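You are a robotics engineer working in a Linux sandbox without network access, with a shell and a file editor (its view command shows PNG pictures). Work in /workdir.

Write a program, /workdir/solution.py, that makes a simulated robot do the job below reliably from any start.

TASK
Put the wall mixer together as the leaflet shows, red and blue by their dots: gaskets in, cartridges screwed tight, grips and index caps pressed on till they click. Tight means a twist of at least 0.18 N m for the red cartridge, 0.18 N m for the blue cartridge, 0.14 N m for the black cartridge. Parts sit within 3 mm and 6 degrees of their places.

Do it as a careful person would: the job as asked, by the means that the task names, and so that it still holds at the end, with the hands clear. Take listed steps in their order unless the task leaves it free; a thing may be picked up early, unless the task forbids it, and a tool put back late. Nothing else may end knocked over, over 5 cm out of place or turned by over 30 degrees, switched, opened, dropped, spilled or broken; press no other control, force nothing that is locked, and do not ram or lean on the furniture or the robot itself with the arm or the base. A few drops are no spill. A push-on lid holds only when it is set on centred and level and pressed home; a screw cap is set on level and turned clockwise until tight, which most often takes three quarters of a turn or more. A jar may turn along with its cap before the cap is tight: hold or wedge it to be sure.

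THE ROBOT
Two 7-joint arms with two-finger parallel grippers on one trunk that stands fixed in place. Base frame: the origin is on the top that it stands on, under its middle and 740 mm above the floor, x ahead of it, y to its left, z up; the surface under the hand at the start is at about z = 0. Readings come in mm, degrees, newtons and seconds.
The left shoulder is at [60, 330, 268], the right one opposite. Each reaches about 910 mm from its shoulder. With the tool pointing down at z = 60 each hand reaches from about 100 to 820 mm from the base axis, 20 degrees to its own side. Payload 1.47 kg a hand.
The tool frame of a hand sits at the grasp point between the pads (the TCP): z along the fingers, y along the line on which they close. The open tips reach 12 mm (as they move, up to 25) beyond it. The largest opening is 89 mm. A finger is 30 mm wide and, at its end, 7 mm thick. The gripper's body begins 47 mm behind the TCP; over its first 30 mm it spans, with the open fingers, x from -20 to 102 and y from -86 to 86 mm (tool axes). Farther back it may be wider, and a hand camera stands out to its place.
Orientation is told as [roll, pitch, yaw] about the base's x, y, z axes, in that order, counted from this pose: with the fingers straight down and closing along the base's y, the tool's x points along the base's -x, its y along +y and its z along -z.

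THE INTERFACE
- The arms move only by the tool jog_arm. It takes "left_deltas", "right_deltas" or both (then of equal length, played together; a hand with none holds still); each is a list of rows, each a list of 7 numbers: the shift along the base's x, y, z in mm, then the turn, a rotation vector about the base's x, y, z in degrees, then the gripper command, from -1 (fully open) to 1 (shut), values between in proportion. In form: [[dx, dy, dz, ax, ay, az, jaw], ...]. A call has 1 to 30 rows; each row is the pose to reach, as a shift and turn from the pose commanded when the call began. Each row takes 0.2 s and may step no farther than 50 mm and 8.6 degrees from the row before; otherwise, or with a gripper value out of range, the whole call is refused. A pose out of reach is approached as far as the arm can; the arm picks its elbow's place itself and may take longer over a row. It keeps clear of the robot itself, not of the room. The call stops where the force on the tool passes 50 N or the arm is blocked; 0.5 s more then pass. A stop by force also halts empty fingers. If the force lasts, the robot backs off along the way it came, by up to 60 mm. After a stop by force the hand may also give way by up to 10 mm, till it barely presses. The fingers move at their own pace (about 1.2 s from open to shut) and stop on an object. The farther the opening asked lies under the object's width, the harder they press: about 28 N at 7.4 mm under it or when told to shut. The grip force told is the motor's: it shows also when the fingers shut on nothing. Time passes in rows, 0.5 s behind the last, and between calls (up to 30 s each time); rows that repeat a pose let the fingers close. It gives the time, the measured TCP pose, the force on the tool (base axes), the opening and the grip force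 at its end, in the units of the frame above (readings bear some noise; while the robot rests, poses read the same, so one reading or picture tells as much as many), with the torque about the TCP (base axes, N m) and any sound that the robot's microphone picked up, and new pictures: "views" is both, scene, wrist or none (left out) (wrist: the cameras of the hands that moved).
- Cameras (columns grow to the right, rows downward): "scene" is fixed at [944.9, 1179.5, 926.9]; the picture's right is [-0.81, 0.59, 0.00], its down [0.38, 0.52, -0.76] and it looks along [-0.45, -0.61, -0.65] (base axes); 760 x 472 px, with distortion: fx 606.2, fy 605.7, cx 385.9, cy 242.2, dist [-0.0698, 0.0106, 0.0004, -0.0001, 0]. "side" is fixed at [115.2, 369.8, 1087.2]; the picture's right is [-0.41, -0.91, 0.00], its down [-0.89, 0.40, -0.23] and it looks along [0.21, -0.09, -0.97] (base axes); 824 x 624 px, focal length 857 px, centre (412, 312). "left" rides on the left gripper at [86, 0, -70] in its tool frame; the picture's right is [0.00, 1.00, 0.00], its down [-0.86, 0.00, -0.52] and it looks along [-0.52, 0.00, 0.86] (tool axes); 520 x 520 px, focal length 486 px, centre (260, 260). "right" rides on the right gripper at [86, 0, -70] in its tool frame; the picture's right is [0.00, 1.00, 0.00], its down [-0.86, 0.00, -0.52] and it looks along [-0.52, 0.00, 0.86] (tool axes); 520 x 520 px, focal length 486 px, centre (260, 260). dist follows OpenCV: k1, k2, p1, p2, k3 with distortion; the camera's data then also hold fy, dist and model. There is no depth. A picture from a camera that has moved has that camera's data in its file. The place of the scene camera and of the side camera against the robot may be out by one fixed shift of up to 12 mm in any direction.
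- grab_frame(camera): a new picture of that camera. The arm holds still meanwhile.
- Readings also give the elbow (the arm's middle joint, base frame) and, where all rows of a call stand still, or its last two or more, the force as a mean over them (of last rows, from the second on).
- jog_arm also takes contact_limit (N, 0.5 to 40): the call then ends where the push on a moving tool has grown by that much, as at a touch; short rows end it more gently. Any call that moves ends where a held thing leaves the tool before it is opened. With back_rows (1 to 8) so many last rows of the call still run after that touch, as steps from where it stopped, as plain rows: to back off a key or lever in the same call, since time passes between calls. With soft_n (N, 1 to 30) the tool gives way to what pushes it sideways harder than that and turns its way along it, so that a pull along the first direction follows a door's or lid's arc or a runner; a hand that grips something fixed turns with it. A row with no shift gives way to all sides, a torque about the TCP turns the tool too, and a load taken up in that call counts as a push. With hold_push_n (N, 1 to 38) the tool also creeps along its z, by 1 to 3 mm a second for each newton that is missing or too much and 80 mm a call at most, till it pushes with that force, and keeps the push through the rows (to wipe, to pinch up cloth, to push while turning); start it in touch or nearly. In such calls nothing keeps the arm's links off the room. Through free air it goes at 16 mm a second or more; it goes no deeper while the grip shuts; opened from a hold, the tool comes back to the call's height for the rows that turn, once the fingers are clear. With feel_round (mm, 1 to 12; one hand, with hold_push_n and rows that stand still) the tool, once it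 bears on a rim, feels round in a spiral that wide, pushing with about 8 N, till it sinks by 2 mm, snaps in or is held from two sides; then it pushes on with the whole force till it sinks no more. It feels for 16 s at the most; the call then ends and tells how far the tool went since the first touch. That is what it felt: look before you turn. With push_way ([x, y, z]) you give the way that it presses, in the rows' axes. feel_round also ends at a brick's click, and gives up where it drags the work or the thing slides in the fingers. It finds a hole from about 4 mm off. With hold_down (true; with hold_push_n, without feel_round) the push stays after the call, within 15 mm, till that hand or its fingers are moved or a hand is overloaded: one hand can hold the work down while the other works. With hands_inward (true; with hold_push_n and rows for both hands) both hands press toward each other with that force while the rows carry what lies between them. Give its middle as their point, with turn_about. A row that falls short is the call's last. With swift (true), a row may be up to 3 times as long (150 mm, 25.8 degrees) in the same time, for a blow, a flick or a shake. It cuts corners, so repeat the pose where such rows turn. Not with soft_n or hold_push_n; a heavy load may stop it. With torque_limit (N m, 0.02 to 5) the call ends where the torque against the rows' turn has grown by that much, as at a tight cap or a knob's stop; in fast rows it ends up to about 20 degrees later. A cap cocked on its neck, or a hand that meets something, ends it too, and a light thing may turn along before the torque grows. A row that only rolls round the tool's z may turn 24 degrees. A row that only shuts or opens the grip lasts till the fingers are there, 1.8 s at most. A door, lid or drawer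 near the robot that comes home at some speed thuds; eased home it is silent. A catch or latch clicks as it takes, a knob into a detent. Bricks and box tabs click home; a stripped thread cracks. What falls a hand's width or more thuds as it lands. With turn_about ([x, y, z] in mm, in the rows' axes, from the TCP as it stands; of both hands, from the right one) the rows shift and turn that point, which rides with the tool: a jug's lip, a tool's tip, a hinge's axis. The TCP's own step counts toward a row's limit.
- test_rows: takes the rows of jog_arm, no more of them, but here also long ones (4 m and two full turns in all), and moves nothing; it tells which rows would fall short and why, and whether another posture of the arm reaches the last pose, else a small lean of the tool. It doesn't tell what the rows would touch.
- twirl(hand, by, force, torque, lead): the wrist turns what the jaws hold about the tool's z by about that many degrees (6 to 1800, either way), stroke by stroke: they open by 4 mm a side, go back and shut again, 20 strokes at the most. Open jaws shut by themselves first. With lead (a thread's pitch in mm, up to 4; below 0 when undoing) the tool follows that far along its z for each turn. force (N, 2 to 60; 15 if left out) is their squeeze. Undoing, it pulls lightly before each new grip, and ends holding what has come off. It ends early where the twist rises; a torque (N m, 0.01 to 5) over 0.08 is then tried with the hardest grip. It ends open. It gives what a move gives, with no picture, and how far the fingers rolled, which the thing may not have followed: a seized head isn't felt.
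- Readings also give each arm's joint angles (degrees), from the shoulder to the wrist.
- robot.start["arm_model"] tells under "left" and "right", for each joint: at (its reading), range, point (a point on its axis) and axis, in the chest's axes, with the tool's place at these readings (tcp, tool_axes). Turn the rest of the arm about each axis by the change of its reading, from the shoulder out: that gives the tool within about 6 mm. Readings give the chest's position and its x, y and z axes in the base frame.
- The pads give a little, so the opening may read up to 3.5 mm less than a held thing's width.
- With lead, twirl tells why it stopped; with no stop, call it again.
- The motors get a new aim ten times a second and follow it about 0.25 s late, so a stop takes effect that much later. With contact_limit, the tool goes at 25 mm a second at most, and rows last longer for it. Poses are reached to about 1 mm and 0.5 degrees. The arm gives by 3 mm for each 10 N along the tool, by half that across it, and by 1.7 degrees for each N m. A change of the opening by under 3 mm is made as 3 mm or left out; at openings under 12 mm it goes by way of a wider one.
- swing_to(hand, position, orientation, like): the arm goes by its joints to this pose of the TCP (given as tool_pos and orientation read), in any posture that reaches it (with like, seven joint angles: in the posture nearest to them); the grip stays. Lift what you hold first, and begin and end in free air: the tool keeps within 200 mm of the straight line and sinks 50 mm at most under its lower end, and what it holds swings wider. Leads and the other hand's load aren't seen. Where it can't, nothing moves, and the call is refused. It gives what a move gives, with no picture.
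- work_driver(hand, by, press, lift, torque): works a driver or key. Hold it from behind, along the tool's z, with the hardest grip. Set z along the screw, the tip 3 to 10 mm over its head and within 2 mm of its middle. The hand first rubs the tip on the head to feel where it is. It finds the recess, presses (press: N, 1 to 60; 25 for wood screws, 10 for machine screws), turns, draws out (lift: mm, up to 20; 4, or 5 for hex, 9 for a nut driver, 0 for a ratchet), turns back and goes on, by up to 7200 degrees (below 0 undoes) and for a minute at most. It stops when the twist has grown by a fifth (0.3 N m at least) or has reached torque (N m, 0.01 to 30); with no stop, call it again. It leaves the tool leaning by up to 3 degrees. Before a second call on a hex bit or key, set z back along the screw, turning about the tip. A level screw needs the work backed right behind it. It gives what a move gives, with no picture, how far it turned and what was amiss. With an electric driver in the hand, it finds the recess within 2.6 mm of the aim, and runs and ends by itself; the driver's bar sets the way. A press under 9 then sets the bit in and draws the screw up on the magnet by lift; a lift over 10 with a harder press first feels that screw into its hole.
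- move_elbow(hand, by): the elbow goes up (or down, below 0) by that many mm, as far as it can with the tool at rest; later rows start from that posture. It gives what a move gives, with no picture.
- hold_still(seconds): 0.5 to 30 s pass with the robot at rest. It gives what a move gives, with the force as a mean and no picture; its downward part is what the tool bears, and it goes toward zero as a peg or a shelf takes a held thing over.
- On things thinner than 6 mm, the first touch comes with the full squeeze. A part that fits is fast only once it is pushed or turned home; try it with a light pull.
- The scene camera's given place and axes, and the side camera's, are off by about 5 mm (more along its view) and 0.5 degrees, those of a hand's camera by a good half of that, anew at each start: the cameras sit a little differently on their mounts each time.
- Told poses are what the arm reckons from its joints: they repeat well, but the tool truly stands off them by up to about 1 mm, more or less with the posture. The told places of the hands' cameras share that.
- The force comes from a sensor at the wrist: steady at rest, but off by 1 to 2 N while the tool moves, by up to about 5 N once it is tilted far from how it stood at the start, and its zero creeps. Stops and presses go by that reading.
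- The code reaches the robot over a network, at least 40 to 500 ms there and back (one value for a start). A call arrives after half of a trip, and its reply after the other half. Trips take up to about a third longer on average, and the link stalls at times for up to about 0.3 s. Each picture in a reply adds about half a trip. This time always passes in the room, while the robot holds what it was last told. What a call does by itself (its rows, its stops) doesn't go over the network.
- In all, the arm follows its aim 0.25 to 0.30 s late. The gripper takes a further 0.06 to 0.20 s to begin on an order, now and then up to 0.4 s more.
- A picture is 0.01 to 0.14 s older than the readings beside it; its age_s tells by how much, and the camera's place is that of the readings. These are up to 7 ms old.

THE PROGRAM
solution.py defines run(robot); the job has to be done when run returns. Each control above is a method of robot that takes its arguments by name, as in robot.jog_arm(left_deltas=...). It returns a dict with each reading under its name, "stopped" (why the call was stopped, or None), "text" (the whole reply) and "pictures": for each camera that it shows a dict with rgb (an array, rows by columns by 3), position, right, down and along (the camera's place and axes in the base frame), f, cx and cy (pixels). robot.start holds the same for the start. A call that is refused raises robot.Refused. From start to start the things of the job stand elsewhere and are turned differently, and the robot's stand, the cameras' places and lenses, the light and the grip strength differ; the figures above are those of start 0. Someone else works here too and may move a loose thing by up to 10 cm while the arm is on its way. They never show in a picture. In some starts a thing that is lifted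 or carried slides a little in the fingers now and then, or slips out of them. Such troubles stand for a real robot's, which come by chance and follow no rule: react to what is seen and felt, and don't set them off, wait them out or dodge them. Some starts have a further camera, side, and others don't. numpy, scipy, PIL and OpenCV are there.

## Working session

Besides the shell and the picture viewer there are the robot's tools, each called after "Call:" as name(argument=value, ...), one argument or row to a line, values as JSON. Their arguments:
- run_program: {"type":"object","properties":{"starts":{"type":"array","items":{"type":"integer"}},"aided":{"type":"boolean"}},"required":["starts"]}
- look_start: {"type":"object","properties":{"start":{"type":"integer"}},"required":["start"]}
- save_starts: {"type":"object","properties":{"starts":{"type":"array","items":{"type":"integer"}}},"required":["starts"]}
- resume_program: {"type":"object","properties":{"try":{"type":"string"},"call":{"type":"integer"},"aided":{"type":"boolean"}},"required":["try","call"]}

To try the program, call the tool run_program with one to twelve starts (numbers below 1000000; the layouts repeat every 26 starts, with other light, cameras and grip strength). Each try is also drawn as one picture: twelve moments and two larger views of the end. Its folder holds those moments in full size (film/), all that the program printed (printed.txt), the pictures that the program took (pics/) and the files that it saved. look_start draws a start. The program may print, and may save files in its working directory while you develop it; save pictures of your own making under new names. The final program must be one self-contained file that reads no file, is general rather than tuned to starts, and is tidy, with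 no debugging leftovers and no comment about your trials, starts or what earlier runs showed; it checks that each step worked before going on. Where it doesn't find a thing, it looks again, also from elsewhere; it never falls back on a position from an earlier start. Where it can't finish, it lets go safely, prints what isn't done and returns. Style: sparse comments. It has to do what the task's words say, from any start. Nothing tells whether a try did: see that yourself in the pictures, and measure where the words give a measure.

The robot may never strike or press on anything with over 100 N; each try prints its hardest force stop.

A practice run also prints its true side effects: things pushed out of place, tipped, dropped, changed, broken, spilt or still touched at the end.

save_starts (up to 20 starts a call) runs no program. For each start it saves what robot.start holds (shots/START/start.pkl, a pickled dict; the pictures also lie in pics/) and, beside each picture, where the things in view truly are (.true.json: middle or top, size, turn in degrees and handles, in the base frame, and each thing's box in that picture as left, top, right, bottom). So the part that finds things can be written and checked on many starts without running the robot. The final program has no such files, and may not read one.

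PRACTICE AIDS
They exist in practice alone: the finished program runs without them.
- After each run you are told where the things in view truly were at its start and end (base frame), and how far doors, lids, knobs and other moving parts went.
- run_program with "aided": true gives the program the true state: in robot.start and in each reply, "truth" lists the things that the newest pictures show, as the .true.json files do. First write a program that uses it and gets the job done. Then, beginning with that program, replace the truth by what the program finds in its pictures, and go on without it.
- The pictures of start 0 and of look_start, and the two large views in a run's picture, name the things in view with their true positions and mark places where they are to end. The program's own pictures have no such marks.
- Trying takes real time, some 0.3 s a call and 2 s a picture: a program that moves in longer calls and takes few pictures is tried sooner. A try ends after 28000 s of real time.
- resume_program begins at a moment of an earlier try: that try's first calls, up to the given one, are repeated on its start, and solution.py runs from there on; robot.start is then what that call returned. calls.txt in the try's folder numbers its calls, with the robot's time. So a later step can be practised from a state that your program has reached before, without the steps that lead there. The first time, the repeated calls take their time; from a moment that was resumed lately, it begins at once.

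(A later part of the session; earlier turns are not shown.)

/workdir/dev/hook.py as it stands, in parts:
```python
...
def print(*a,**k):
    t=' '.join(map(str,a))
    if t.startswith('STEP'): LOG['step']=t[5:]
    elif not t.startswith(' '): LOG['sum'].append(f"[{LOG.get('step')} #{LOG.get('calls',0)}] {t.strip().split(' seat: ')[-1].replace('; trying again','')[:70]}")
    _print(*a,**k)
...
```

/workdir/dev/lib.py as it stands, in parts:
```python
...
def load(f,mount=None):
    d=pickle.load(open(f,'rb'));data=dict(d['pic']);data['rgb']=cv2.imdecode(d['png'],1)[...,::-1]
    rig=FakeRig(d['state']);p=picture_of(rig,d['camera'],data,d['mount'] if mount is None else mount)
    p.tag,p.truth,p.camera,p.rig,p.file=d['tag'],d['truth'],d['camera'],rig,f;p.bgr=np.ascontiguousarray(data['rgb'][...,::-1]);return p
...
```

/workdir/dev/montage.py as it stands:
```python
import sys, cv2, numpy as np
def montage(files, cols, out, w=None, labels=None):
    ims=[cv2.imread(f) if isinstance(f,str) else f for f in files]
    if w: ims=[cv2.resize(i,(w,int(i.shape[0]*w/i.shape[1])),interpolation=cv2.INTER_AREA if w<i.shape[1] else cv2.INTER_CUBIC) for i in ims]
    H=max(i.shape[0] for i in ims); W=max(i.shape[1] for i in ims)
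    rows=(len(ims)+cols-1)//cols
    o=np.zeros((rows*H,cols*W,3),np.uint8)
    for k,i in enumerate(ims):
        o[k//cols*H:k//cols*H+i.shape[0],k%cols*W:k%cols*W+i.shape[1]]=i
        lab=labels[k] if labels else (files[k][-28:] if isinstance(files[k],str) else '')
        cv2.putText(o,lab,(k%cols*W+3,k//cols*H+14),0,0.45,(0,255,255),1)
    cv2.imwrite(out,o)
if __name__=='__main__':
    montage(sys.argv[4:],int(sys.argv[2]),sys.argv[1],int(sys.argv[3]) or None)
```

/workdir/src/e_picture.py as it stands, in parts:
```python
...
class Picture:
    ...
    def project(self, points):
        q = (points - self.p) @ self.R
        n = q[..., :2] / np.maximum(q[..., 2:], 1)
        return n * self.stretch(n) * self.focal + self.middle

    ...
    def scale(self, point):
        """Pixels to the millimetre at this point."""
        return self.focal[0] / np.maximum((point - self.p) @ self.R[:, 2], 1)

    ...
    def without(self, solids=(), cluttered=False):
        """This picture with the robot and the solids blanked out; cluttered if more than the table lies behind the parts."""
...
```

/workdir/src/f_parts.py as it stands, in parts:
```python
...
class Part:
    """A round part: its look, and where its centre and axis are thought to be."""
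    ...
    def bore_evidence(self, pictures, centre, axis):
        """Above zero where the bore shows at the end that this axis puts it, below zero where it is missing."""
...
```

Call:
run_program(
  starts=[53,2601,2603,2633,2682,2680,2605,2635],
  aided=true,
)

```text
start 53: the program ran to its end; ended at 1443 s after 562 calls; force stops 0; side effects: none; picture: runs/049_start53/film.png
truly, at the start (base frame, mm): fibre gasket middle [212.0, -53.0, 20.0], turned -90.0 degrees; chrome sleeve middle [156.0, -327.0, 16.0], turned 150.0 degrees; fibre gasket middle [212.0, -123.0, 20.0], turned -90.0 degrees; chrome sleeve middle [68.0, -541.0, 16.0], turned 136.0 degrees; chrome sleeve middle [157.0, -530.0, 16.0], turned -60.0 degrees; red cartridge middle [287.0, -194.0, 15.0], turned 93.0 degrees; red banded grip middle [368.0, -763.0, 15.0], turned 140.0 degrees; red index cap middle [131.0, -5.0, 5.0], turned -22.0 degrees; blue cartridge middle [447.0, -158.0, 13.0], turned 11.0 degrees; blue banded grip middle [370.0, -511.0, 15.0], turned 31.0 degrees; blue index cap middle [374.0, -20.0, 5.0], turned -100.0 degrees; black cartridge middle [353.0, -94.0, 13.0], turned -37.0 degrees; black diverter grip middle [249.0, -609.0, 14.0], turned 8.0 degrees; wall mixer leaflet middle [570.0, -426.0, 133.0], turned -84.0 degrees; cartridge block middle [238.0, -88.0, 11.0], turned -90.0 degrees
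truly, at the end (base frame, mm): fibre gasket middle [300.0, -272.0, 98.0], turned -105.0 degrees; chrome sleeve middle [300.0, -351.0, 104.0], turned 161.0 degrees; fibre gasket middle [300.0, -428.0, 98.0], turned -107.0 degrees; chrome sleeve middle [299.0, -428.0, 104.0], turned 132.0 degrees; chrome sleeve middle [300.0, -272.0, 104.0], turned 0.0 degrees; red cartridge middle [300.0, -272.0, 112.0], turned -108.0 degrees; red banded grip middle [300.0, -272.0, 142.0], turned 163.0 degrees; red index cap middle [300.0, -272.0, 156.0], turned -54.0 degrees; blue cartridge middle [300.0, -428.0, 112.0], turned 50.0 degrees; blue banded grip middle [300.0, -428.0, 141.0], turned 16.0 degrees; blue index cap middle [300.0, -428.0, 156.0], turned 150.0 degrees; black cartridge middle [300.0, -350.0, 111.0], turned 46.0 degrees; black diverter grip middle [300.0, -350.0, 140.0], turned 75.0 degrees
                                                                                                                                                                                                                                                                                                                                                                                                                                                                                                                                                                                                                                                                                                                                                                                                                                                                                                                                                                                                                                                                                                                                                                                                                                                                                                                                                                                                                                                                                                                                              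                                                                                                                                                                                                                                                                                                                                                                                                                                                                                                                                                                                                                                                                                                                                                
SUMMARY t=1443 cpu=115 [sleeve black 0 #314] unconfirmed sleeve | [sleeve black 1 #329] unconfirmed sleeve | [sleeve black 3 #359] the part slipped out of the fingers | [sleeve blue 1 #407] the part slipped out of the fingers | [diverter grip black 0 #471] the part slipped out of the fingers

start 2601: the program ran to its end; ended at 1340 s after 508 calls; force stops 0; side effects: none; picture: runs/049_start2601/film.png
truly, at the start (base frame, mm): fibre gasket middle [212.0, -53.0, 20.0], turned -90.0 degrees; chrome sleeve middle [156.0, -327.0, 16.0], turned 150.0 degrees; fibre gasket middle [212.0, -123.0, 20.0], turned -90.0 degrees; chrome sleeve middle [68.0, -541.0, 16.0], turned 136.0 degrees; chrome sleeve middle [157.0, -530.0, 16.0], turned -60.0 degrees; red cartridge middle [287.0, -194.0, 15.0], turned 93.0 degrees; red banded grip middle [368.0, -763.0, 15.0], turned 140.0 degrees; red index cap middle [131.0, -5.0, 5.0], turned -22.0 degrees; blue cartridge middle [447.0, -158.0, 13.0], turned 11.0 degrees; blue banded grip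 middle [370.0, -511.0, 15.0], turned 31.0 degrees; blue index cap middle [374.0, -20.0, 5.0], turned -100.0 degrees; black cartridge middle [353.0, -94.0, 13.0], turned -37.0 degrees; black diverter grip middle [249.0, -609.0, 14.0], turned 8.0 degrees; wall mixer leaflet middle [570.0, -426.0, 133.0], turned -84.0 degrees; cartridge block middle [238.0, -88.0, 11.0], turned -90.0 degrees
truly, at the end (base frame, mm): fibre gasket middle [300.0, -428.0, 98.0], turned -104.0 degrees; chrome sleeve middle [300.0, -272.0, 104.0], turned -144.0 degrees; fibre gasket middle [300.0, -272.0, 98.0], turned -105.0 degrees; chrome sleeve middle [300.0, -429.0, 104.0], turned 169.0 degrees; chrome sleeve middle [301.0, -350.0, 104.0], turned -60.0 degrees; red cartridge middle [300.0, -272.0, 112.0], turned -49.0 degrees; red banded grip middle [300.0, -272.0, 142.0], turned -176.0 degrees; red index cap middle [300.0, -272.0, 156.0], turned -52.0 degrees; blue cartridge middle [300.0, -428.0, 112.0], turned 42.0 degrees; blue banded grip middle [300.0, -428.0, 142.0], turned 16.0 degrees; blue index cap middle [300.0, -428.0, 156.0], turned 155.0 degrees; black cartridge middle [300.0, -350.0, 111.0], turned 137.0 degrees; black diverter grip middle [300.0, -350.0, 140.0], turned 67.0 degrees
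                                                                                                                                                                                                                                                                                                                                                                                                                                                                                                                                                                                                                                                                                                                                                                                                                                                                                                                                                                                                                                                                                                                                                                                                                                                                                                                                                                                                                                                                                                                                                                                                                                                                                                                                                                                                                                                                                                                                                                                                                                                                                                                                                                                                                                                                                                                                  
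SUMMARY t=1340 cpu=109 [cartridge red 2 #131] the part slipped out of the fingers | [sleeve red 0 #268] unconfirmed sleeve | [sleeve red 1 #283] unconfirmed sleeve | [sleeve red 3 #308] unconfirmed sleeve | [cap blue 0 #472] the fingers missed the blue cap

start 2603: the program ran to its end; ended at 1149 s after 392 calls; force stops 0; side effects: none; picture: runs/049_start2603/film.png
truly, at the start (base frame, mm): fibre gasket middle [161.0, -99.0, 20.0], turned -122.0 degrees; chrome sleeve middle [111.0, -449.0, 16.0], turned 90.0 degrees; fibre gasket middle [123.0, -158.0, 20.0], turned -122.0 degrees; chrome sleeve middle [82.0, -520.0, 16.0], turned -151.0 degrees; chrome sleeve middle [186.0, -437.0, 16.0], turned -68.0 degrees; red cartridge middle [338.0, -187.0, 13.0], turned -129.0 degrees; red banded grip middle [268.0, -743.0, 15.0], turned 104.0 degrees; red index cap middle [314.0, 30.0, 5.0], turned -88.0 degrees; blue cartridge middle [353.0, -78.0, 13.0], turned 54.0 degrees; blue banded grip middle [339.0, -555.0, 15.0], turned -45.0 degrees; blue index cap middle [352.0, -20.0, 5.0], turned 123.0 degrees; black cartridge middle [188.0, -158.0, 32.0], turned -88.0 degrees; black diverter grip middle [193.0, -636.0, 14.0], turned 94.0 degrees; cartridge block middle [164.0, -143.0, 11.0], turned -122.0 degrees
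truly, at the end (base frame, mm): chrome sleeve middle [300.0, -350.0, 104.0], turned 90.0 degrees; chrome sleeve middle [300.0, -429.0, 104.0], turned -151.0 degrees; chrome sleeve middle [300.0, -271.0, 104.0], turned 7.0 degrees; red cartridge middle [300.0, -272.0, 112.0], turned -18.0 degrees; red banded grip middle [300.0, -272.0, 142.0], turned -136.0 degrees; red index cap middle [300.0, -272.0, 156.0], turned -87.0 degrees; blue cartridge middle [300.0, -428.0, 112.0], turned 41.0 degrees; blue banded grip middle [300.0, -428.0, 142.0], turned -60.0 degrees; blue index cap middle [300.0, -428.0, 156.0], turned 19.0 degrees; black cartridge middle [300.0, -350.0, 111.0], turned -101.0 degrees; black diverter grip middle [300.0, -350.0, 140.0], turned 110.0 degrees
                                                                                                                                                                                                                                                                                                                                                                                                                                                                                                                                                                                                                                                                                                                                                                                                                                                                                                                                                                                                                                                                                                                                                                                                                                                                                                                                                                                                                                                                                                                                                                                                                                                                               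                                                                                                                                                                                                                                                                                                                                                                                                                                                                                                                                                                                                                                                                                                                                                                                                                                                                                             
SUMMARY t=1149 cpu=54

start 2633: the program ran to its end; ended at 986 s after 393 calls; force stops 0; side effects: none; picture: runs/049_start2633/film.png
truly, at the start (base frame, mm): fibre gasket middle [487.0, 671.0, 20.0], turned -122.0 degrees; chrome sleeve middle [116.0, 476.0, 16.0], turned 130.0 degrees; fibre gasket middle [450.0, 611.0, 20.0], turned -122.0 degrees; chrome sleeve middle [189.0, 200.0, 16.0], turned -80.0 degrees; chrome sleeve middle [325.0, 448.0, 16.0], turned 43.0 degrees; red cartridge middle [483.0, 561.0, 32.0], turned -122.0 degrees; red banded grip middle [156.0, 123.0, 15.0], turned -153.0 degrees; red index cap middle [632.0, 737.0, 5.0], turned 153.0 degrees; blue cartridge middle [635.0, 549.0, 13.0], turned 136.0 degrees; blue banded grip middle [329.0, 155.0, 15.0], turned 11.0 degrees; blue index cap middle [673.0, 624.0, 5.0], turned 150.0 degrees; black cartridge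 middle [495.0, 433.0, 16.0], turned 8.0 degrees; black diverter grip middle [237.0, 89.0, 14.0], turned 71.0 degrees; cartridge block middle [490.0, 627.0, 11.0], turned -122.0 degrees; wall mixer leaflet middle [621.0, 183.0, 133.0], turned -146.0 degrees
truly, at the end (base frame, mm): fibre gasket middle [333.0, 263.0, 98.0], turned -117.0 degrees; chrome sleeve middle [443.0, 374.0, 104.0], turned 55.0 degrees; fibre gasket middle [444.0, 373.0, 98.0], turned -138.0 degrees; chrome sleeve middle [334.0, 263.0, 104.0], turned -63.0 degrees; chrome sleeve middle [388.0, 318.0, 104.0], turned 13.0 degrees; red cartridge middle [444.0, 373.0, 112.0], turned -170.0 degrees; red banded grip middle [444.0, 373.0, 142.0], turned -48.0 degrees; red index cap middle [444.0, 373.0, 156.0], turned 107.0 degrees; blue cartridge middle [334.0, 263.0, 112.0], turned -93.0 degrees; blue banded grip middle [334.0, 263.0, 142.0], turned 11.0 degrees; blue index cap middle [334.0, 263.0, 156.0], turned -166.0 degrees; black cartridge middle [389.0, 318.0, 111.0], turned -89.0 degrees; black diverter grip middle [389.0, 318.0, 140.0], turned 86.0 degrees
                                                                                                                                                                                                                                                                                                                                                                                                                                                                                                                                                                                                                                                                                                                                                                                                                                                                                                                                                                                                                                                                                                                                                                                                                                                                                      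                                                                                                                                                                                                                                                                                                                                                                                                                                                                                                                                                                                                                                                                                                                                                                                                                                                                                                                                                                                                                                                                                                                                                                                                                                                                                       
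SUMMARY t=986 cpu=57

start 2682: the program ran to its end; ended at 1422 s after 552 calls; force stops 0; side effects: none; picture: runs/049_start2682/film.png
truly, at the start (base frame, mm): fibre gasket middle [312.0, 550.0, 20.0], turned -130.0 degrees; chrome sleeve middle [143.0, 145.0, 16.0], turned -170.0 degrees; fibre gasket middle [268.0, 496.0, 20.0], turned -130.0 degrees; chrome sleeve middle [280.0, 79.0, 16.0], turned 15.0 degrees; chrome sleeve middle [35.0, 223.0, 16.0], turned -52.0 degrees; red cartridge middle [446.0, 404.0, 13.0], turned 114.0 degrees; red banded grip middle [148.0, -108.0, 15.0], turned 86.0 degrees; red index cap middle [415.0, 659.0, 5.0], turned 147.0 degrees; blue cartridge middle [553.0, 524.0, 13.0], turned -56.0 degrees; blue banded grip middle [76.0, 53.0, 15.0], turned -133.0 degrees; blue index cap middle [722.0, 475.0, 5.0], turned -144.0 degrees; black cartridge middle [332.0, 488.0, 32.0], turned -96.0 degrees; black diverter grip middle [300.0, -50.0, 14.0], turned 119.0 degrees; cartridge block middle [310.0, 506.0, 11.0], turned -130.0 degrees; wall mixer leaflet middle [589.0, 124.0, 133.0], turned -144.0 degrees
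truly, at the end (base frame, mm): fibre gasket middle [263.0, 193.0, 98.0], turned -145.0 degrees; chrome sleeve middle [318.0, 247.0, 104.0], turned -156.0 degrees; chrome sleeve middle [374.0, 302.0, 104.0], turned -75.0 degrees; chrome sleeve middle [263.0, 192.0, 104.0], turned 53.0 degrees; red banded grip middle [373.0, 303.0, 142.0], turned 137.0 degrees; red index cap middle [373.0, 303.0, 156.0], turned 102.0 degrees; blue cartridge middle [263.0, 192.0, 112.0], turned 89.0 degrees; blue banded grip middle [263.0, 192.0, 142.0], turned -30.0 degrees; blue index cap middle [263.0, 192.0, 156.0], turned -160.0 degrees; black diverter grip middle [318.0, 247.0, 140.0], turned 119.0 degrees
                                                                                                                                                                                                                                                                                                                                                                                                                                                                                                                                                                                                                                                                                                                                                                                                                                                                                                                                                                                                                                                                                                                                                                                                                                                                                                                                                                                                                                                                                                                                                                                                                                                                                                                                                             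                                                                                                                                                                                                                                                                                                                                                                                                                                                                                                                                                                      
SUMMARY t=1422 cpu=124 [cartridge black 0 #136] the part slipped out of the fingers | [sleeve red 0 #225] the part slipped out of the fingers | [sleeve red 3 #291] the part slipped out of the fingers | [grip red 0 #419] the part slipped out of the fingers

start 2680: the program ran to its end; ended at 1475 s after 546 calls; force stops 0; side effects: none; picture: runs/049_start2680/film.png
truly, at the start (base frame, mm): fibre gasket middle [660.0, -278.0, 20.0], turned 148.0 degrees; chrome sleeve middle [470.0, -167.0, 16.0], turned -6.0 degrees; fibre gasket middle [601.0, -241.0, 20.0], turned 148.0 degrees; chrome sleeve middle [405.0, 16.0, 16.0], turned -140.0 degrees; chrome sleeve middle [58.0, -176.0, 16.0], turned 146.0 degrees; red cartridge middle [544.0, -383.0, 15.0], turned -42.0 degrees; red banded grip middle [218.0, -82.0, 15.0], turned 124.0 degrees; red index cap middle [710.0, -479.0, 5.0], turned -38.0 degrees; blue cartridge middle [642.0, -523.0, 13.0], turned 177.0 degrees; blue banded grip middle [189.0, -277.0, 15.0], turned -25.0 degrees; blue index cap middle [667.0, -621.0, 5.0], turned 109.0 degrees; black cartridge middle [591.0, -428.0, 13.0], turned -10.0 degrees; black diverter grip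 middle [325.0, -86.0, 14.0], turned 172.0 degrees; wall mixer leaflet middle [317.0, -561.0, 133.0], turned 151.0 degrees
truly, at the end (base frame, mm): fibre gasket middle [444.0, -374.0, 98.0], turned 104.0 degrees; chrome sleeve middle [389.0, -318.0, 104.0], turned -6.0 degrees; fibre gasket middle [334.0, -263.0, 98.0], turned 148.0 degrees; chrome sleeve middle [335.0, -263.0, 104.0], turned -140.0 degrees; chrome sleeve middle [444.0, -374.0, 104.0], turned -4.0 degrees; red cartridge middle [444.0, -373.0, 112.0], turned -137.0 degrees; red banded grip middle [444.0, -373.0, 142.0], turned 94.0 degrees; red index cap middle [444.0, -373.0, 156.0], turned -77.0 degrees; blue cartridge middle [334.0, -263.0, 112.0], turned 150.0 degrees; blue banded grip middle [334.0, -263.0, 142.0], turned -11.0 degrees; blue index cap middle [334.0, -263.0, 156.0], turned 150.0 degrees; black cartridge middle [389.0, -318.0, 111.0], turned 60.0 degrees; black diverter grip middle [389.0, -318.0, 140.0], turned 157.0 degrees
                                                                                                                                                                                                                                                                                                                                                                                                                                                                                                                                                                                                                                                                                                                                                                                                                                                                                                                                                                                                                                                                                                                                                                                                                                                                                                                                                                                                                  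                                                                                                                                                                                                                                                                                                                                                                                                                                                                                                                                                                                                                                                                                                                                                                                                                                                                                                                                                                    
SUMMARY t=1475 cpu=129 [cartridge red 2 #137] the part slipped out of the fingers | [cartridge red 6 #195] the fingers missed the red cartridge | [cartridge red 8 #219] the part slipped out of the fingers

start 2605: the program ran to its end; ended at 1234 s after 464 calls; force stops 0; side effects: none; picture: runs/049_start2605/film.png
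truly, at the start (base frame, mm): fibre gasket middle [501.0, 575.0, 20.0], turned -126.0 degrees; chrome sleeve middle [268.0, 286.0, 16.0], turned -141.0 degrees; fibre gasket middle [461.0, 518.0, 20.0], turned -126.0 degrees; chrome sleeve middle [205.0, 20.0, 16.0], turned -133.0 degrees; chrome sleeve middle [204.0, 319.0, 16.0], turned 29.0 degrees; red cartridge middle [458.0, 399.0, 13.0], turned -66.0 degrees; red banded grip middle [200.0, -86.0, 15.0], turned -84.0 degrees; red index cap middle [638.0, 461.0, 5.0], turned 37.0 degrees; blue cartridge middle [600.0, 534.0, 14.0], turned 37.0 degrees; blue banded grip middle [307.0, 86.0, 15.0], turned -178.0 degrees; blue index cap middle [767.0, 457.0, 5.0], turned 157.0 degrees; black cartridge middle [598.0, 358.0, 13.0], turned -170.0 degrees; black diverter grip middle [109.0, 45.0, 14.0], turned 150.0 degrees; wall mixer leaflet middle [570.0, 30.0, 133.0], turned -126.0 degrees; cartridge block middle [502.0, 532.0, 11.0], turned -126.0 degrees
truly, at the end (base frame, mm): fibre gasket middle [334.0, 192.0, 98.0], turned 129.0 degrees; chrome sleeve middle [334.0, 193.0, 104.0], turned -141.0 degrees; fibre gasket middle [444.0, 303.0, 98.0], turned -171.0 degrees; chrome sleeve middle [389.0, 247.0, 104.0], turned -102.0 degrees; chrome sleeve middle [445.0, 303.0, 104.0], turned 29.0 degrees; red cartridge middle [444.0, 303.0, 112.0], turned 80.0 degrees; red banded grip middle [444.0, 303.0, 141.0], turned -55.0 degrees; red index cap middle [444.0, 303.0, 156.0], turned -26.0 degrees; blue cartridge middle [334.0, 192.0, 112.0], turned -37.0 degrees; blue banded grip middle [334.0, 192.0, 142.0], turned -148.0 degrees; blue index cap middle [334.0, 192.0, 156.0], turned 9.0 degrees; black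 cartridge middle [389.0, 247.0, 111.0], turned -31.0 degrees; black diverter grip middle [389.0, 247.0, 140.0], turned -165.0 degrees
                                                                                                                                                                                                                                                                                                                                                                                                                                                                                                                                                                                                                                                                                                                                                                                                                                                                                                                                                                                                                                                                                                                                                                                                                                                                                                                                                                                                                                                                                                                                                                                                                                                                                                                                                                                                                                                                                                                                                                                                                                                                                                                                                                                                                                                                                                                                                         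                                                                                                                                                               
SUMMARY t=1234 cpu=85 [cartridge black 2 #188] unconfirmed black cartridge

start 2635: the program ran to its end; ended at 1223 s after 479 calls; force stops 0; side effects: none; picture: runs/049_start2635/film.png
truly, at the start (base frame, mm): fibre gasket middle [120.0, -135.0, 20.0], turned -100.0 degrees; chrome sleeve middle [81.0, -465.0, 16.0], turned 65.0 degrees; fibre gasket middle [107.0, -203.0, 20.0], turned -100.0 degrees; chrome sleeve middle [202.0, -481.0, 16.0], turned -33.0 degrees; chrome sleeve middle [351.0, -575.0, 16.0], turned 22.0 degrees; red cartridge middle [378.0, -261.0, 16.0], turned 21.0 degrees; red banded grip middle [401.0, -718.0, 15.0], turned 137.0 degrees; red index cap middle [24.0, -82.0, 5.0], turned 47.0 degrees; blue cartridge middle [295.0, -157.0, 13.0], turned -126.0 degrees; blue banded grip middle [238.0, -557.0, 15.0], turned -140.0 degrees; blue index cap middle [238.0, -1.0, 5.0], turned 65.0 degrees; black cartridge middle [360.0, -154.0, 13.0], turned 98.0 degrees; black diverter grip middle [216.0, -635.0, 14.0], turned -121.0 degrees; cartridge block middle [139.0, -174.0, 11.0], turned -100.0 degrees
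truly, at the end (base frame, mm): fibre gasket middle [300.0, -272.0, 98.0], turned -161.0 degrees; chrome sleeve middle [301.0, -428.0, 104.0], turned 140.0 degrees; fibre gasket middle [300.0, -428.0, 98.0], turned -176.0 degrees; chrome sleeve middle [301.0, -350.0, 104.0], turned 42.0 degrees; chrome sleeve middle [301.0, -272.0, 104.0], turned 68.0 degrees; red cartridge middle [300.0, -272.0, 112.0], turned -123.0 degrees; red banded grip middle [300.0, -272.0, 142.0], turned -148.0 degrees; red index cap middle [-43.0, -111.0, 5.0], turned 47.0 degrees; blue cartridge middle [300.0, -428.0, 112.0], turned 134.0 degrees; blue banded grip middle [300.0, -428.0, 142.0], turned -96.0 degrees; blue index cap middle [238.0, -1.0, 5.0], turned 65.0 degrees; black cartridge middle [300.0, -350.0, 111.0], turned -180.0 degrees; black diverter grip middle [300.0, -350.0, 140.0], turned -76.0 degrees; cartridge block middle [139.0, -174.0, 11.0], turned -100.0 degrees
                                                                                                                                                                                                                                                                                                                                                                                                                                                                                                                                                                                                                                                                                                                                                                                                                                                                                                                                                                                                                                                                                                                                                                                                                                                                                                                                                                                                                                                                           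                                                                                                                                                                                                                                                                                                                                                                                                                                                                                                                                                                                                                                                                                                                                                                                                                                                                                                                                                       
SUMMARY t=1223 cpu=117 [cap red 0 #416] the fingers missed the red cap | [cap red 2 #474] Stopped: there is no free spot in reach for the red cap. Not done: cap
```

```bash
cd /workdir && dev/show 049_start2635 'STEP cap red 0' 'SUMMARY' 190 | grep -v "pic .* calibrate" | tail -75
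```

```text
#407 1066 swing r [-37.9,-718.3,123.2] [-33,-4,5] q [-80,-14,-22,159,65,8,11]  dq 2 F [-0.7,-0.9,-0.3] w 0.0 22.4  
#408 1068 swing r [-265.1,-380.7,65.7] [-19,20,-64] q [-102,2,-39,160,98,-22,-2]  dq 5 F [-0.7,-1.4,-0.3] w 0.0 22.9  
#409 1070 swing r [-25.3,-114.4,151.9] [0,60,-120] q [-132,18,-48,162,130,-53,-15]  dq 2 F [0.3,-0.9,-0.8] w 0.0 22.5  
#410 1071 swing r [-12.2,-145.9,61.8] [0,60,-120] q [-137,43,-28,158,144,-36,-6]  dq 0 F [0.6,-0.9,-0.7] w 0.0 22.7  
#411 1073 j r [-12.5,-145.9,62.1] [0,60,-120] F [0.3,-1.1,-0.8] w 30.9 0.0  
put confirm red cap [ 24.9 -82.    5.2] [0. 0. 1.] moved 0.4 true red index cap off [-0.9  0.  -0.2] tilt 0
PLAN right stand pitch,bank [60.  0.] tilt 60.0 held [-12.1  -0.   22.6] spare 10 cost 130 red 0 cpu 0.6
#413 1075 j r [-1.7,-127.7,49.6] [0,60,-120] F [0.1,-1.0,-0.7] w 30.9 0.2 c6 
#414 1078 j r [17.6,-93.9,26.8] [0,60,-120] F [0.1,-0.9,-1.0] w 30.9 0.1 c5 
#415 1079 j r [17.7,-93.9,26.8] [0,60,-120] F [0.2,-0.9,-1.0] w 8.1 0.1  
#416 1080 j r [17.6,-93.9,26.8] [0,60,-120] F [0.1,-1.1,-1.0] w 30.9 0.0  
cap,red seat: the fingers missed the red cap; trying again
STEP cap red 1
#417 1083 j r [0.1,-123.6,46.7] [0,60,-120] F [0.3,-1.2,-0.9] w 30.9 0.1 c15 
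STEP cap red 2
#418 1084 swing r [-8.1,-96.6,136.7] [0,60,-120] q [-128,28,-55,163,132,-42,-18]  dq 1 F [0.3,-1.0,-1.0] w 30.9 0.0  
#419 1086 swing r [-333.5,-400.8,66.5] [-18,25,-61] q [-105,19,-42,140,124,-16,-34]  dq 3 F [-0.9,-0.9,-0.6] w 30.9 0.0  
#420 1087 swing r [-177.6,-893.2,247.3] [-54,19,1] q [-80,9,-30,119,109,9,-43]  dq 2 F [-0.5,-1.1,-0.9] w 30.9 0.0  
#421 1088 swing r [320.1,-924.8,584.7] [-89,46,51] q [-58,-1,-15,97,98,34,-57]  dq 1 F [0.7,-0.4,-1.5] w 30.9 0.0  
#422 1090 swing r [528.0,-460.1,857.1] [164,78,9] q [-36,-10,0,75,89,60,-71]  dq 0 F [0.3,-0.7,-1.7] w 30.9 0.1  
#423 1093 swing r [462.5,-56.2,484.1] [29,55,-67] q [13,-20,1,117,60,65,-102]  dq 1 F [0.2,-1.2,-0.7] w 30.9 0.1  
#424 1096 swing r [64.4,-81.1,160.1] [0,31,0] q [61,-31,4,159,31,70,-132]  dq 0 F [-0.7,-0.9,-0.3] w 30.9 0.1  
#426 1098 swing r [64.8,-64.3,250.8] [0,31,0] q [61,-34,3,146,29,84,-124]  dq 0 F [-0.2,-1.1,-0.7] w 30.9 0.1  
#427 1100 swing r [96.6,133.7,376.5] [-67,39,-146] q [98,-34,-14,147,94,20,-61]  dq 4 F [0.0,-0.8,-0.7] w 30.9 0.1  
#428 1102 swing r [43.0,-89.3,188.6] [0,-15,120] q [144,-37,-38,148,155,-50,4]  dq 3 F [-0.3,-1.1,-0.3] w 30.9 0.2  
#429 1104 swing r [44.8,-117.8,98.4] [0,-15,120] q [137,-30,-38,161,154,-31,2]  dq 1 F [0.1,-1.0,-0.3] w 30.9 0.0  
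#431 1106 swing r [5.3,-115.2,99.4] [0,31,-120] q [164,-10,-8,168,125,-41,-36]  dq 2 F [0.1,-1.0,-0.4] w 30.9 0.2  
EXAMINE red cap [ 25. -82.   5.] Sighting(score=np.float64(0.009469061140118846),centre=array([ 16.50894907,-84.24007582,  4.89768875]),axis=array([-0.99965664, 0.02612841, 0.00197628]))
#433 1112 swing l [31.5,-120.6,283.8] [0,15,100] q [93,-16,2,128,-4,53,17]  dq 3 F [0.2,-0.7,1.4] w 88.8 0.0  
#435 1116 swing l [247.7,261.7,560.0] [0,0,160] q [18,-32,0,86,1,126,-1]  dq 1 F [0.2,0.0,0.7] w 88.8 0.0  
#436 1120 swing l [62.5,-82.6,284.3] [0,31,0] q [67,-8,6,119,31,80,-116]  dq 5 F [-1.0,0.6,1.4] w 88.8 0.0  
#438 1125 swing l [248.2,261.9,560.1] [0,0,160] q [17,-32,1,86,1,125,-1]  dq 1 F [0.2,0.3,0.8] w 88.8 0.0  
#439 1128 swing l [43.3,-115.6,284.2] [0,15,120] q [94,-15,1,127,-10,56,40]  dq 4 F [0.5,-0.4,1.2] w 88.8 0.1  
#441 1133 swing l [247.7,261.7,560.2] [0,0,160] q [17,-32,1,86,1,126,-1]  dq 1 F [0.0,0.4,0.8] w 88.8 0.0  
#442 1137 swing l [108.1,-12.3,264.4] [0,0,-140] q [82,-25,0,135,0,70,122]  dq 0 F [0.0,0.4,0.9] w 88.8 0.0  
#444 1142 swing l [247.7,261.3,560.3] [0,0,160] q [16,-32,2,86,1,126,-2]  dq 0 F [-0.1,0.1,0.8] w 88.8 0.0  
#445 1146 swing l [266.4,-260.0,226.5] [0,15,0] q [62,38,6,63,10,85,-115]  dq 3 F [0.1,0.4,1.4] w 88.8 0.0  
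#447 1151 swing l [247.9,261.6,559.8] [0,0,160] q [17,-32,1,86,1,125,-2]  dq 0 F [0.3,0.3,0.9] w 88.8 0.1  
#448 1155 swing l [374.2,-260.2,212.1] [0,0,180] q [62,44,0,55,0,80,62]  dq 1 F [0.5,0.4,1.0] w 88.8 0.0  
#450 1160 swing l [247.6,261.8,560.1] [0,0,160] q [16,-32,2,86,1,125,-2]  dq 0 F [0.2,0.3,1.0] w 88.8 0.1  
#451 1162 swing r [-1.0,-89.8,189.9] [0,31,-120] q [160,-23,-14,155,134,-56,-63]  dq 3 F [-0.1,-0.9,-0.6] w 30.9 0.0  
#452 1165 swing r [208.7,-440.0,211.5] [0,0,0] q [17,-35,-34,145,160,-65,-4]  dq 0 F [-0.5,-1.0,-0.4] w 30.9 0.1  
#454 1169 swing r [485.9,-554.7,363.4] [-64,12,82] q [-2,-30,-17,145,78,-2,-10]  dq 2 F [-0.1,-0.7,-1.5] w 30.9 0.1  
#455 1171 swing r [373.8,-440.2,212.2] [0,0,180] q [-19,-26,0,144,0,62,-19]  dq 1 F [-0.1,-0.9,-0.3] w 30.9 0.1  
#457 1176 swing r [120.1,-224.7,350.5] [0,15,0] q [43,-61,-2,139,9,113,-135]  dq 2 F [-0.3,-1.0,-0.3] w 30.9 0.0  
#459 1180 swing r [16.0,-93.8,166.2] [0,31,0] q [71,-40,3,164,34,70,-123]  dq 0 F [-0.7,-0.5,0.1] w 30.9 0.1  
#461 1183 swing r [1.0,-134.6,163.5] [0,0,120] q [152,-73,-41,167,-39,83,-156]  dq 3 F [-0.3,-0.9,0.0] w 30.9 0.1  
#463 1186 swing r [-353.5,-374.9,506.9] [14,45,85] q [162,-20,-1,105,46,90,-96]  dq 1 F [-0.3,-0.8,-0.6] w 30.9 0.1  
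#464 1188 swing r [-467.2,-187.7,331.4] [-50,45,-50] q [158,-12,3,133,91,25,-66]  dq 7 F [-0.6,-1.3,-0.7] w 30.9 0.0  
#465 1190 swing r [-40.7,-128.2,105.7] [0,31,-120] q [156,-5,7,160,134,-43,-38]  dq 13 F [0.1,-1.0,-0.7] w 30.9 0.0  
EXAMINE red cap [-22. -94.  12.] Sighting(score=np.float64(0.8200742999712626),centre=array([-25.27137011,-92.40003503,  5.61051003]),axis=array([ 0.03951619,-0.03588818, 0.99857424]))
put examine red cap [-25.  -92.6   5.3] [-0. -0. -1.] moved 51.1 true red index cap off [ 0.  -0.4 -0.3] tilt 0
#467 1198 swing r [-49.9,-117.6,91.5] [0,-30,45] q [159,5,-3,150,139,-44,146]  dq 10 F [-0.1,-0.9,-0.2] w 30.9 0.0  
#468 1199 j r [-50.0,-117.6,91.6] [0,-30,45] F [-0.2,-1.0,-0.4] w 30.9 0.0  
put confirm red cap [-26.9 -94.    5.3] [-0. -0. -1.] moved 2.3 true red index cap off [ 1.9  1.  -0.3] tilt 0
PLAN right lay pitch,bank [-30.   0.] tilt 60.0 held [12.1 -0.  22.4] spare 10 cost 235 red 0 cpu 0.8
#470 1201 j r [-42.8,-110.6,69.6] [0,-30,45] F [0.2,-0.6,-0.3] w 30.9 0.1 c6 
#471 1204 j r [-27.7,-94.3,30.4] [0,-30,45] F [0.0,-0.7,-0.9] w 30.9 0.2 c5 
#472 1205 j r [-27.8,-94.3,30.4] [0,-30,45] F [0.0,-0.8,-0.8] w 20.7 27.5  
#473 1206 j r [-27.9,-94.6,38.8] [0,-30,45] F [0.4,-0.7,-0.7] w 20.7 28.1 c15 
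#474 1209 j r [-46.4,-112.9,83.2] [0,-30,45] F [-0.1,-0.8,-0.7] w 20.7 27.4 c15 
put easier_after red cap [ 321.8 -109.8   10.5] [-0.5  -0.86 -0.  ] moved 349.1 
put easier_after red cap [351.9 -19.8  10.5] [-0. -1. -0.] moved 94.9 
put easier_after red cap [ 441.8 -109.9   10.5] [-0. -1. -0.] moved 127.3 
put easier_after red cap [ 321.8 -109.8   10.5] [-0. -1. -0.] moved 120.0 
put easier_after red cap [351.9 -19.8  10.5] [ 0.5  -0.87 -0.  ] moved 94.9 
put easier_after red cap [141.9 100.3  10.5] [-0.87 -0.5  -0.  ] moved 241.9 
put easier_after red cap [351.9 -19.8  10.5] [-1.  0. -0.] moved 241.9 
put easier_after red cap [ 321.8 -109.8   10.5] [-0.87 -0.5  -0.  ] moved 94.9 
Stopped: there is no free spot in reach for the red cap. Not done: cap on the red seat,cap on the blue seat
#475 1219 j r [-45.4,-112.6,30.4] [0,-30,45] F [-0.1,-1.0,0.2] w 20.7 28.0 c4 ['stopped in row 15 (right hand): the force on the tool changed by as much as was asked']
put let_go red cap [ -44.7 -112.1    5.3] [ 0. -0. -1.] moved 366.6 
#476 1220 j r [-45.4,-112.5,30.3] [0,-30,45] F [0.0,-0.9,-0.5] w 34.8 0.0  
#477 1223 j r [-66.9,-134.0,82.9] [0,-30,45] F [-0.1,-0.9,-0.6] w 34.8 0.1 c15 
```

```bash
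cd /workdir && cat src/f_parts.py; grep -n "pic .* examine" runs/049_start2635/printed.txt | tail -4
```

```text
# Parts

CHROME, GLOSS, PAINT = (BRIGHT, PLAIN), (BLACK, DARK), None
# Outlines from the foot up: height, radius and the surface that leads there. A surface that mirrors
# looks different where it shows the ceiling and where it shows the table.
OUTLINES = {
    "gasket": [(0, 12.5, FIBRE), (0, 15.8, FIBRE), (4, 15.8, FIBRE), (4, 12.5, FIBRE), (0, 12.5, FIBRE)],
    "cartridge": [(0, 0, BRASS), (0, 6.8, BRASS), (2, 8.8, BRASS), (14, 8.8, BRASS), (14, 15, BRASS), (16, 15, BRASS),
                  (27.2, 13.6, BRASS), (27.2, 8.9, BRASS), (39, 8.9, PAINT), (40, 8, PAINT), (40, 3.9, PAINT),
                  (51.8, 3.8, BRASS), (52, 0, BRASS)],
    "sleeve": [(0, 0, HOLLOW), (0, 18, HOLLOW), (0, 20.4, CHROME), (29, 19.6, CHROME), (31, 9.8, CHROME), (31, 0, DARK)],
    "grip": [(0, 0, DARK), (0, 4, DARK), (0, 22.5, CHROME), (6, 22.5, TINT), (22, 21.9, CHROME), (24, 6.1, CHROME),
             (30, 6.1, BRIGHT), (30, 0, BRIGHT)],
    "diverter grip": [(0, 0, GLOSS), (0, 17, GLOSS), (26.5, 16.5, GLOSS), (28, 0, GLOSS)],
    "cap": [(0, 0, PAINT), (0, 10.5, PAINT), (8, 10.5, PAINT), (10, 9, PAINT), (10.5, 0, PAINT)],
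}
PAINTS = {"red": RED, "blue": BLUE, "black": BLACK, "": PLAIN}
# Height and radius of the hole that tells the two ends of a part apart.
BORES = {"sleeve": (31, 9.8), "diverter grip": (0, 4), "cap": (0, 6.5)}
LYING = turn(Z, np.arange(0, 360, 20)) @ turn(Y, 100) @ Z
RESTING = np.vstack([Z, -Z, ring(18)])
TUMBLED = np.vstack([RESTING] + [turn(Z, np.arange(0, 360, step)) @ turn(Y, 90 + side * slope) @ Z
                                 for slope, step in ((22, 24), (45, 30), (68, 60)) for side in (-1, 1)])
GUESSED, SEEN, EXAMINED = range(3)
Sighting = collections.namedtuple("Sighting", "score centre axis")


class Part:
    """A round part: its look, and where its centre and axis are thought to be."""

    def __init__(self, form, colour=""):
        self.form, self.colour, self.name = form, colour, f"{colour} {form}".strip()
        heights, self.radii = np.array([row[:2] for row in OUTLINES[form]], float).T
        self.length, self.radius = heights.max(), self.radii.max()
        self.heights = heights - self.length / 2 + 0.01 * np.arange(len(heights))
        self.surfaces = np.array([np.broadcast_to(PAINTS[colour] if row[2] is PAINT else row[2], 2)
                                  for row in OUTLINES[form][1:]])
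        self.surface = {"gasket": FIBRE, "cartridge": BRASS, "sleeve": BRIGHT, "grip": BRIGHT}.get(form, PAINTS[colour])
        self.centre, self.axis, self.redness = None, Z, 0.0
        self.trust, self.missed, self.fitted = GUESSED, [], None

    def foot(self):
        return self.centre - self.axis * self.length / 2

    def upright(self):
        return bool(self.axis[2] > 0.995)

    def solids(self):
        pieces = [(0, 14, 9), (14, 28, 15), (28, 52, 9)] if self.form == "cartridge" else [(0, self.length, self.radius)]
        return [cylinder(self.foot() + low * self.axis, self.axis, r, high - low, 1.5) for low, high, r in pieces]

    def depth_below(self, axis):
        """How far the part reaches below its centre."""
        return np.max(self.radii * norm(axis[..., None, :2]) - self.heights * axis[..., 2:], -1)

    def resting(self, centre, axis):
        """The pose that the part takes on the table when it is let go in this one."""
        axes = unit(axis + np.outer(np.arange(-0.2, 0.21, 0.02), Z))
        axis = Z if axis[2] > 0.995 else axes[self.depth_below(axes).argmin()]
        return at_height(centre, self.depth_below(axis)), axis

    def shows(self, picture, centre):
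        return picture.read(picture.shown, centre + self.radius * ring(12)).mean() > 0.55

    def cast(self, centre, axis, eye, targets):
        """The surfaces that the eye sees along its rays through the targets, and how far behind these they lie."""
        frame, h, r = frame_along(axis), self.heights[:, None], self.radii[:, None]
        o, d = (targets - centre) @ frame, unit(targets - eye) @ frame
        rise = np.diff(h, axis=0)
        slope = np.diff(r, axis=0) / rise
        ro, rd = r[:-1] + slope * (o[:, 2] - h[:-1]), slope * d[:, 2]
        a, b, c = [(i[:, :2] * j[:, :2]).sum(1) - k for i, j, k in ((d, d, rd * rd), (o, d, ro * rd), (o, o, ro * ro))]
        with np.errstate(invalid="ignore", divide="ignore"):
            t = (np.multiply.outer([-1, 1], np.sqrt(b * b - a * c)) - b) / a
            t = np.where(np.abs((o[:, 2] + t * d[:, 2] - h[:-1]) / rise - 0.5) <= 0.5, t, 999).min(0)
        piece, depth = t.argmin(0), t.min(0)
        normal = unit(np.c_[unit((o + depth[:, None] * d)[:, :2]), -slope[piece]])
        downward = (d - 2 * normal * (d * normal).sum(1, keepdims=True)) @ frame[2] < 0.1
        return np.where(depth < 999, self.surfaces[piece, 1 * downward], PLAIN), depth

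    def outline(self, centre, axis, picture):
        """Points on the edges that show, with their tangents and the surfaces at their two sides."""
        eye = picture.p
        spokes, side = ring(48) @ frame_along(axis).T, unit(np.cross(axis, centre - eye))
        points = [centre + h * axis + r * spokes[::1 if r > 9.5 else 2] for h, r in zip(self.heights, self.radii) if r]
        tangents = [np.cross(axis, rim - centre) for rim in points]
        for i in np.flatnonzero(np.diff(self.heights) > 5):
            h = np.arange(self.heights[i] + 1.5, self.heights[i + 1] - 1, 1.5)[:, None]
            r = np.interp(h, self.heights[i:i + 2], self.radii[i:i + 2])
            points += [centre + h * axis + r * side, centre + h * axis - r * side]
            tangents.append(np.tile(axis, (2 * len(h), 1)))
        points, tangents = np.vstack(points), unit(np.vstack(tangents))
        across = np.cross(unit(points - eye), tangents)
        (first, a), (second, b) = [self.cast(centre, axis, eye, points + s * unit(across)) for s in (-0.15, 0.15)]
        keep = ((first != second) | picture.cluttered & (np.abs(a - b) > 99)) & (np.minimum(a, b) > -3) & (norm(across) > 0.3)
        return points[keep], tangents[keep], None if picture.cluttered else (first[keep], second[keep])

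    def match(self, picture, guess, axes, reach, level=None):
        """The best Sighting near the guess with one of these axes, resting on the level if one is given."""
        view = frame_along(unit(guess - picture.p))
        half = int(np.hypot(self.heights, self.radii).max()) + 6

        def plane(n):
            return guess + grid(*[np.arange(-n, n + 1)] * 2, [0]).reshape(2 * n + 1, -1, 3) @ view.T

        shown, classes, rgb = [np.float32(picture.read(image, plane(half + reach))) for image in (picture.shown, picture.classes, picture.rgb)]
        field = edge_field(np.log(rgb + 4), 0.06) * cv2.erode(shown, np.ones((3, 3)))[..., None]

        def share(image, template, least):
            size = norm(np.atleast_3d(template))
            seen = np.maximum(cv2.matchTemplate(shown, size, cv2.TM_CCORR), least * size.sum() + 1e-3)
            return np.clip(cv2.matchTemplate(image, template, cv2.TM_CCORR) / seen, 0.01, 1)

        best = Sighting(0.0, guess, axes[0])
        for axis in axes:
            labels, depth = [a.reshape(2 * half + 1, -1) for a in self.cast(guess, axis, picture.p, plane(half).reshape(-1, 3))]
            masks = {label: np.float32(labels == label) for label in np.unique(labels) if label != PLAIN}
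            if picture.cluttered:
                score = share(field, edge_field(np.dstack([depth < 999, labels > 0, *masks.values()]), 0.5), 0.7)
            else:
                away = cv2.distanceTransform(np.uint8(labels == PLAIN), cv2.DIST_L2, 3)
                score = share(classes[..., PLAIN], np.float32((away > 1) & (away < 5)), 0.5)
            for label, mask in masks.items():
                score = score * share(classes[..., label], mask, 0.6) ** min(1, mask.sum() / 150, 1 - picture.cluttered / 2)
            i, j = np.unravel_index(np.argmax(score), score.shape)
            if score[i, j] > best.score:
                centre = guess + view @ [i - reach, j - reach, 0]
                if level is not None:
                    centre = picture.on_level(picture.project(centre), level + self.depth_below(axis))
                best = Sighting(float(score[i, j]), centre, axis)
        return best

    def fit(self, pictures, pose_of, spread):
        """Fits the edges of the part, posed by pose_of(x); the score is the share of them that is found."""
        x = np.zeros(len(spread))
        for reach in (3, 2, 1.2, 1.2):
            centre, axis = pose_of(x)
            found = []
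            for picture in pictures:
                points, tangents, sides = self.outline(centre, axis, picture)
                scale, shown = picture.scale(centre), picture.read(picture.shown, points) > 0
                pixels, normals, merit = picture.edges(points, tangents, max(1.5, reach * scale), sides)
                found.append((picture, points[shown] - centre, pixels[shown], normals[shown] / scale, merit[shown]))
            weight = ramp(np.concatenate([f[4] for f in found]), 0.03, 0.2)

            def misses(x):
                moved, leaning = pose_of(x)
                R = Rotation.from_rotvec(np.cross(axis, leaning)).as_matrix()
                return np.concatenate([((picture.project(moved + points @ R.T) - pixels) * normals).sum(1)
                                       for picture, points, pixels, normals, _ in found])

            x = least_squares(lambda x: np.r_[weight * misses(x), 0.3 * x / spread], x, loss="cauchy", f_scale=reach / 4).x
        agree = (np.abs(misses(x)) < max(0.6, 1.1 / scale)) & (weight > 0.3)
        return Sighting(float(agree.sum() / max(len(weight), 20)), *pose_of(x))

    def fit_resting(self, pictures, sighting, level):
        """Fits the part as it stands or lies on this level."""
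        lying = abs(sighting.axis[2]) < 0.999

        def pose_of(x):
            axis = sighting.axis
            if lying:
                axis = turn(Z, x[2]) @ turn(unit(np.cross(Z, axis)), x[3]) @ axis
            return at_height(sighting.centre[:2] + x[:2], level + self.depth_below(axis)), axis

        return self.fit(pictures, pose_of, np.array([20, 20, 40, 10][:4 if lying else 2]))

    def fit_freely(self, pictures, sighting):
        frame = frame_along(sighting.axis)
        return self.fit(pictures, lambda x: (sighting.centre + x[:3], unit(frame @ [x[3], x[4], 57])), np.array([20, 20, 4, 15, 15]))

    def bore_evidence(self, pictures, centre, axis):
        """Above zero where the bore shows at the end that this axis puts it, below zero where it is missing."""
        height, radius = BORES[self.form]
        middle, spokes = centre + (height - self.length / 2) * axis, ring(32) @ frame_along(axis).T
        points, total = middle + radius * spokes, 0.0
        for picture in pictures:
            facing = unit(middle - centre) @ unit(picture.p - middle)
            if facing > 0.25 and picture.read(picture.shown, points).mean() > 0.8:
                u, v = unit(picture.project(points + np.cross(axis, spokes)) - picture.project(points)).T
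                shifts = grid(*[np.arange(-2, 2.1, 0.4)] * 2, [0]) @ picture.R.T
                field = picture.read(edge_field(np.log(picture.rgb + 4), 0.1 / picture.scale(middle)), points + shifts[:, None])
                total += facing * ((field * np.c_[v * v - u * u, -2 * u * v]).sum(2).mean(1).max() - 0.58)
        return total

    def right_end_up(self, pictures, centre, axis):
        if self.form in BORES:
            return max((axis, -axis), key=lambda way: self.bore_evidence(pictures, centre, way))
        return -axis if self.form == "gasket" and axis[2] < 0 else axis

    def make_out(self, pictures, guess):
        """The best Sighting in any pose near the guess, from several close pictures."""
        def likeness(sighting):
            usual = self.form != "cap" or not 0.2 < abs(sighting.axis[2]) < 0.98
            return (1 if usual else 0.8) * np.mean([self.match(picture, sighting.centre, [sighting.axis], 2).score for picture in pictures])

        def crossing(axis):
            matches = [self.match(picture, guess, [axis], 16) for picture in pictures]
            planes = [(m.score * frame_along(unit(m.centre - p.p))[:, :2].T, m.centre) for m, p in zip(matches, pictures)]
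            planes.append((0.03 * Z[None], guess))
            centre = np.linalg.lstsq(np.vstack([n for n, _ in planes]), np.concatenate([n @ p for n, p in planes]), None)[0]
            return Sighting(sum(m.score for m in matches), centre, axis)

        tries = [crossing(axis) for axis in TUMBLED]
        tries = tries[:2] + sorted(sorted(tries[2:], key=lambda s: s.score)[-24:], key=likeness)[-5:]
        fits = [self.fit_freely(pictures, self.fit_freely(pictures, s)) for s in tries]
        return max((s._replace(score=s.score * likeness(s)) for s in fits), key=lambda s: s.score)

    def settle(self, pictures, sighting, level):
        """Refines the sighting, if it fits a part that rests on this level."""
        axis = np.sign(sighting.axis[2]) * Z if norm(sighting.axis[:2]) * self.radius < 1.9 else sighting.axis
        if -7 < sighting.centre[2] - self.depth_below(axis) - level < 3.5:
            return self.fit_resting(pictures, sighting._replace(axis=axis), level)
        return sighting

    def band_redness(self, picture):
        """Above zero where the grip's band shows red, below zero where it shows blue."""
        points = self.foot() + 3 * self.axis + self.radius * ring(36) @ frame_along(self.axis).T
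        classes = picture.read(picture.classes, points[self.cast(self.centre, self.axis, picture.p, points)[0] == TINT])
        return float(np.sum(classes[:, RED] - classes[:, BLUE]))

    def spots(self, picture, surface=None):
        return picture.spots(surface, 1.85 * self.radius, min(15, self.length / 2), 0.1)

    def sightings(self, pictures, block):
        """Where the pictures show such a part, standing or lying."""
        found = []
        for picture in pictures:
            tries = [(spot, axes, 14, 0.0) for spot in self.spots(picture, self.surface)
                     for axes in ([Z], LYING)[:1 + (self.form == "cartridge")]]
            holders = {"gasket": PEGS, "cartridge": HOLES}.get(self.form, ()) if block else ()
            tries += [(block.at(p) + self.length / 2 * Z, [Z], 5, p[2]) for p in holders]
            for guess, axes, reach, level in tries:
                if not self.shows(picture, guess) or (block and not level and block.covers(guess, [85, 49])):
                    continue
                first = self.match(picture, guess, axes, reach, level)
                if first.score > 0.2 and all(norm(first.centre - s.centre) > 5 or first.axis @ s.axis < 0.9 for s in found):
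                    views = [p for p in pictures if p is picture or self.shows(p, first.centre)]
                    fitted = self.fit_resting(views, first, level)
                    looks = np.mean([self.match(p, fitted.centre, [fitted.axis], 2).score for p in views])
                    found.append(fitted._replace(score=looks * fitted.score))
        return found
```

```bash
cd /workdir && grep -n "pic " runs/049_start2635/printed.txt | tail -4; cat dev/pics.py; ls dev; cat > dev/e30.py <<'E'
from lib import *
fs=sorted(glob.glob('/workdir/runs/049_start2635/x_*.pkl'))[-4:]
part=Part('cap','red');c=np.array([-25,-92.6,5.3]);ims=[]
for f in fs:
    p=load(f).without((),True)
    print(part.bore_evidence([p],c,Z),part.bore_evidence([p],c,-Z),p.scale(c))
    q=np.int32(p.project(c));ims.append(cv2.resize(cv2.copyMakeBorder(p.bgr,60,60,60,60,0)[q[1]:q[1]+120,q[0]:q[0]+120],None,fx=3,fy=3,interpolation=cv2.INTER_CUBIC))
montage(ims,4,'/workdir/tmp/m.png',360)
E
./py dev/e30.py
```

```text
625:   pic 73 views 
627:   pic 74 views 
631:   pic 75 views 
636:   pic 76 approach 
from lib import *
fs=[]
for a in sys.argv[3:]:
    d,ns=a.split(':');d=glob.glob('runs/*'+d)[0];fs+=[f'{d}/x_{int(n):03d}.pkl' for n in ns.split(',')]
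D=[pickle.load(open(f,'rb')) for f in fs]
montage([cv2.imdecode(x['png'],1) for x in D],int(sys.argv[1]),'/workdir/tmp/m.png',int(sys.argv[2]),[f[5:-4]+' '+str(x['tag']) for f,x in zip(fs,D)])
arm.py
cal.py
crop.py
drops.py
e1.py
e10.py
e11.py
e12.py
e13.py
e14.py
e15.py
e16.py
e17.py
e18.py
e19.py
e2.py
e20.py
e21.py
e22.py
e23.py
e3.py
e4.py
e5.py
e6.py
e7.py
e8.py
e9.py
ed.py
gask.py
holds.py
hook.py
layout.py
lib.py
mixdraw.py
mixpics.py
mont.py
montage.py
near.py
pics.py
pinch.py
show
swings.py
t_block.py
t_brown.py
t_brown2.py
t_brown3.py
t_close.py
t_cls.py
t_fence.py
t_fence2.py
t_nudge.py
t_one.py
t_plan.py
t_probe.py
t_seat.py
t_stock.py
t_stray.py
t_survey.py
t_things.py
t_tmp.py
t_tumble.py
t_why.py
track.py
vis0.py
xlib.py
0.0 0.18813054027378015 1.8964984079927985
0.0 -0.15713812367564017 1.8940485697724407
0.0 0.030973409041757712 2.4784686177675814
0.0 -0.09983348647080065 2.879772119673936
```

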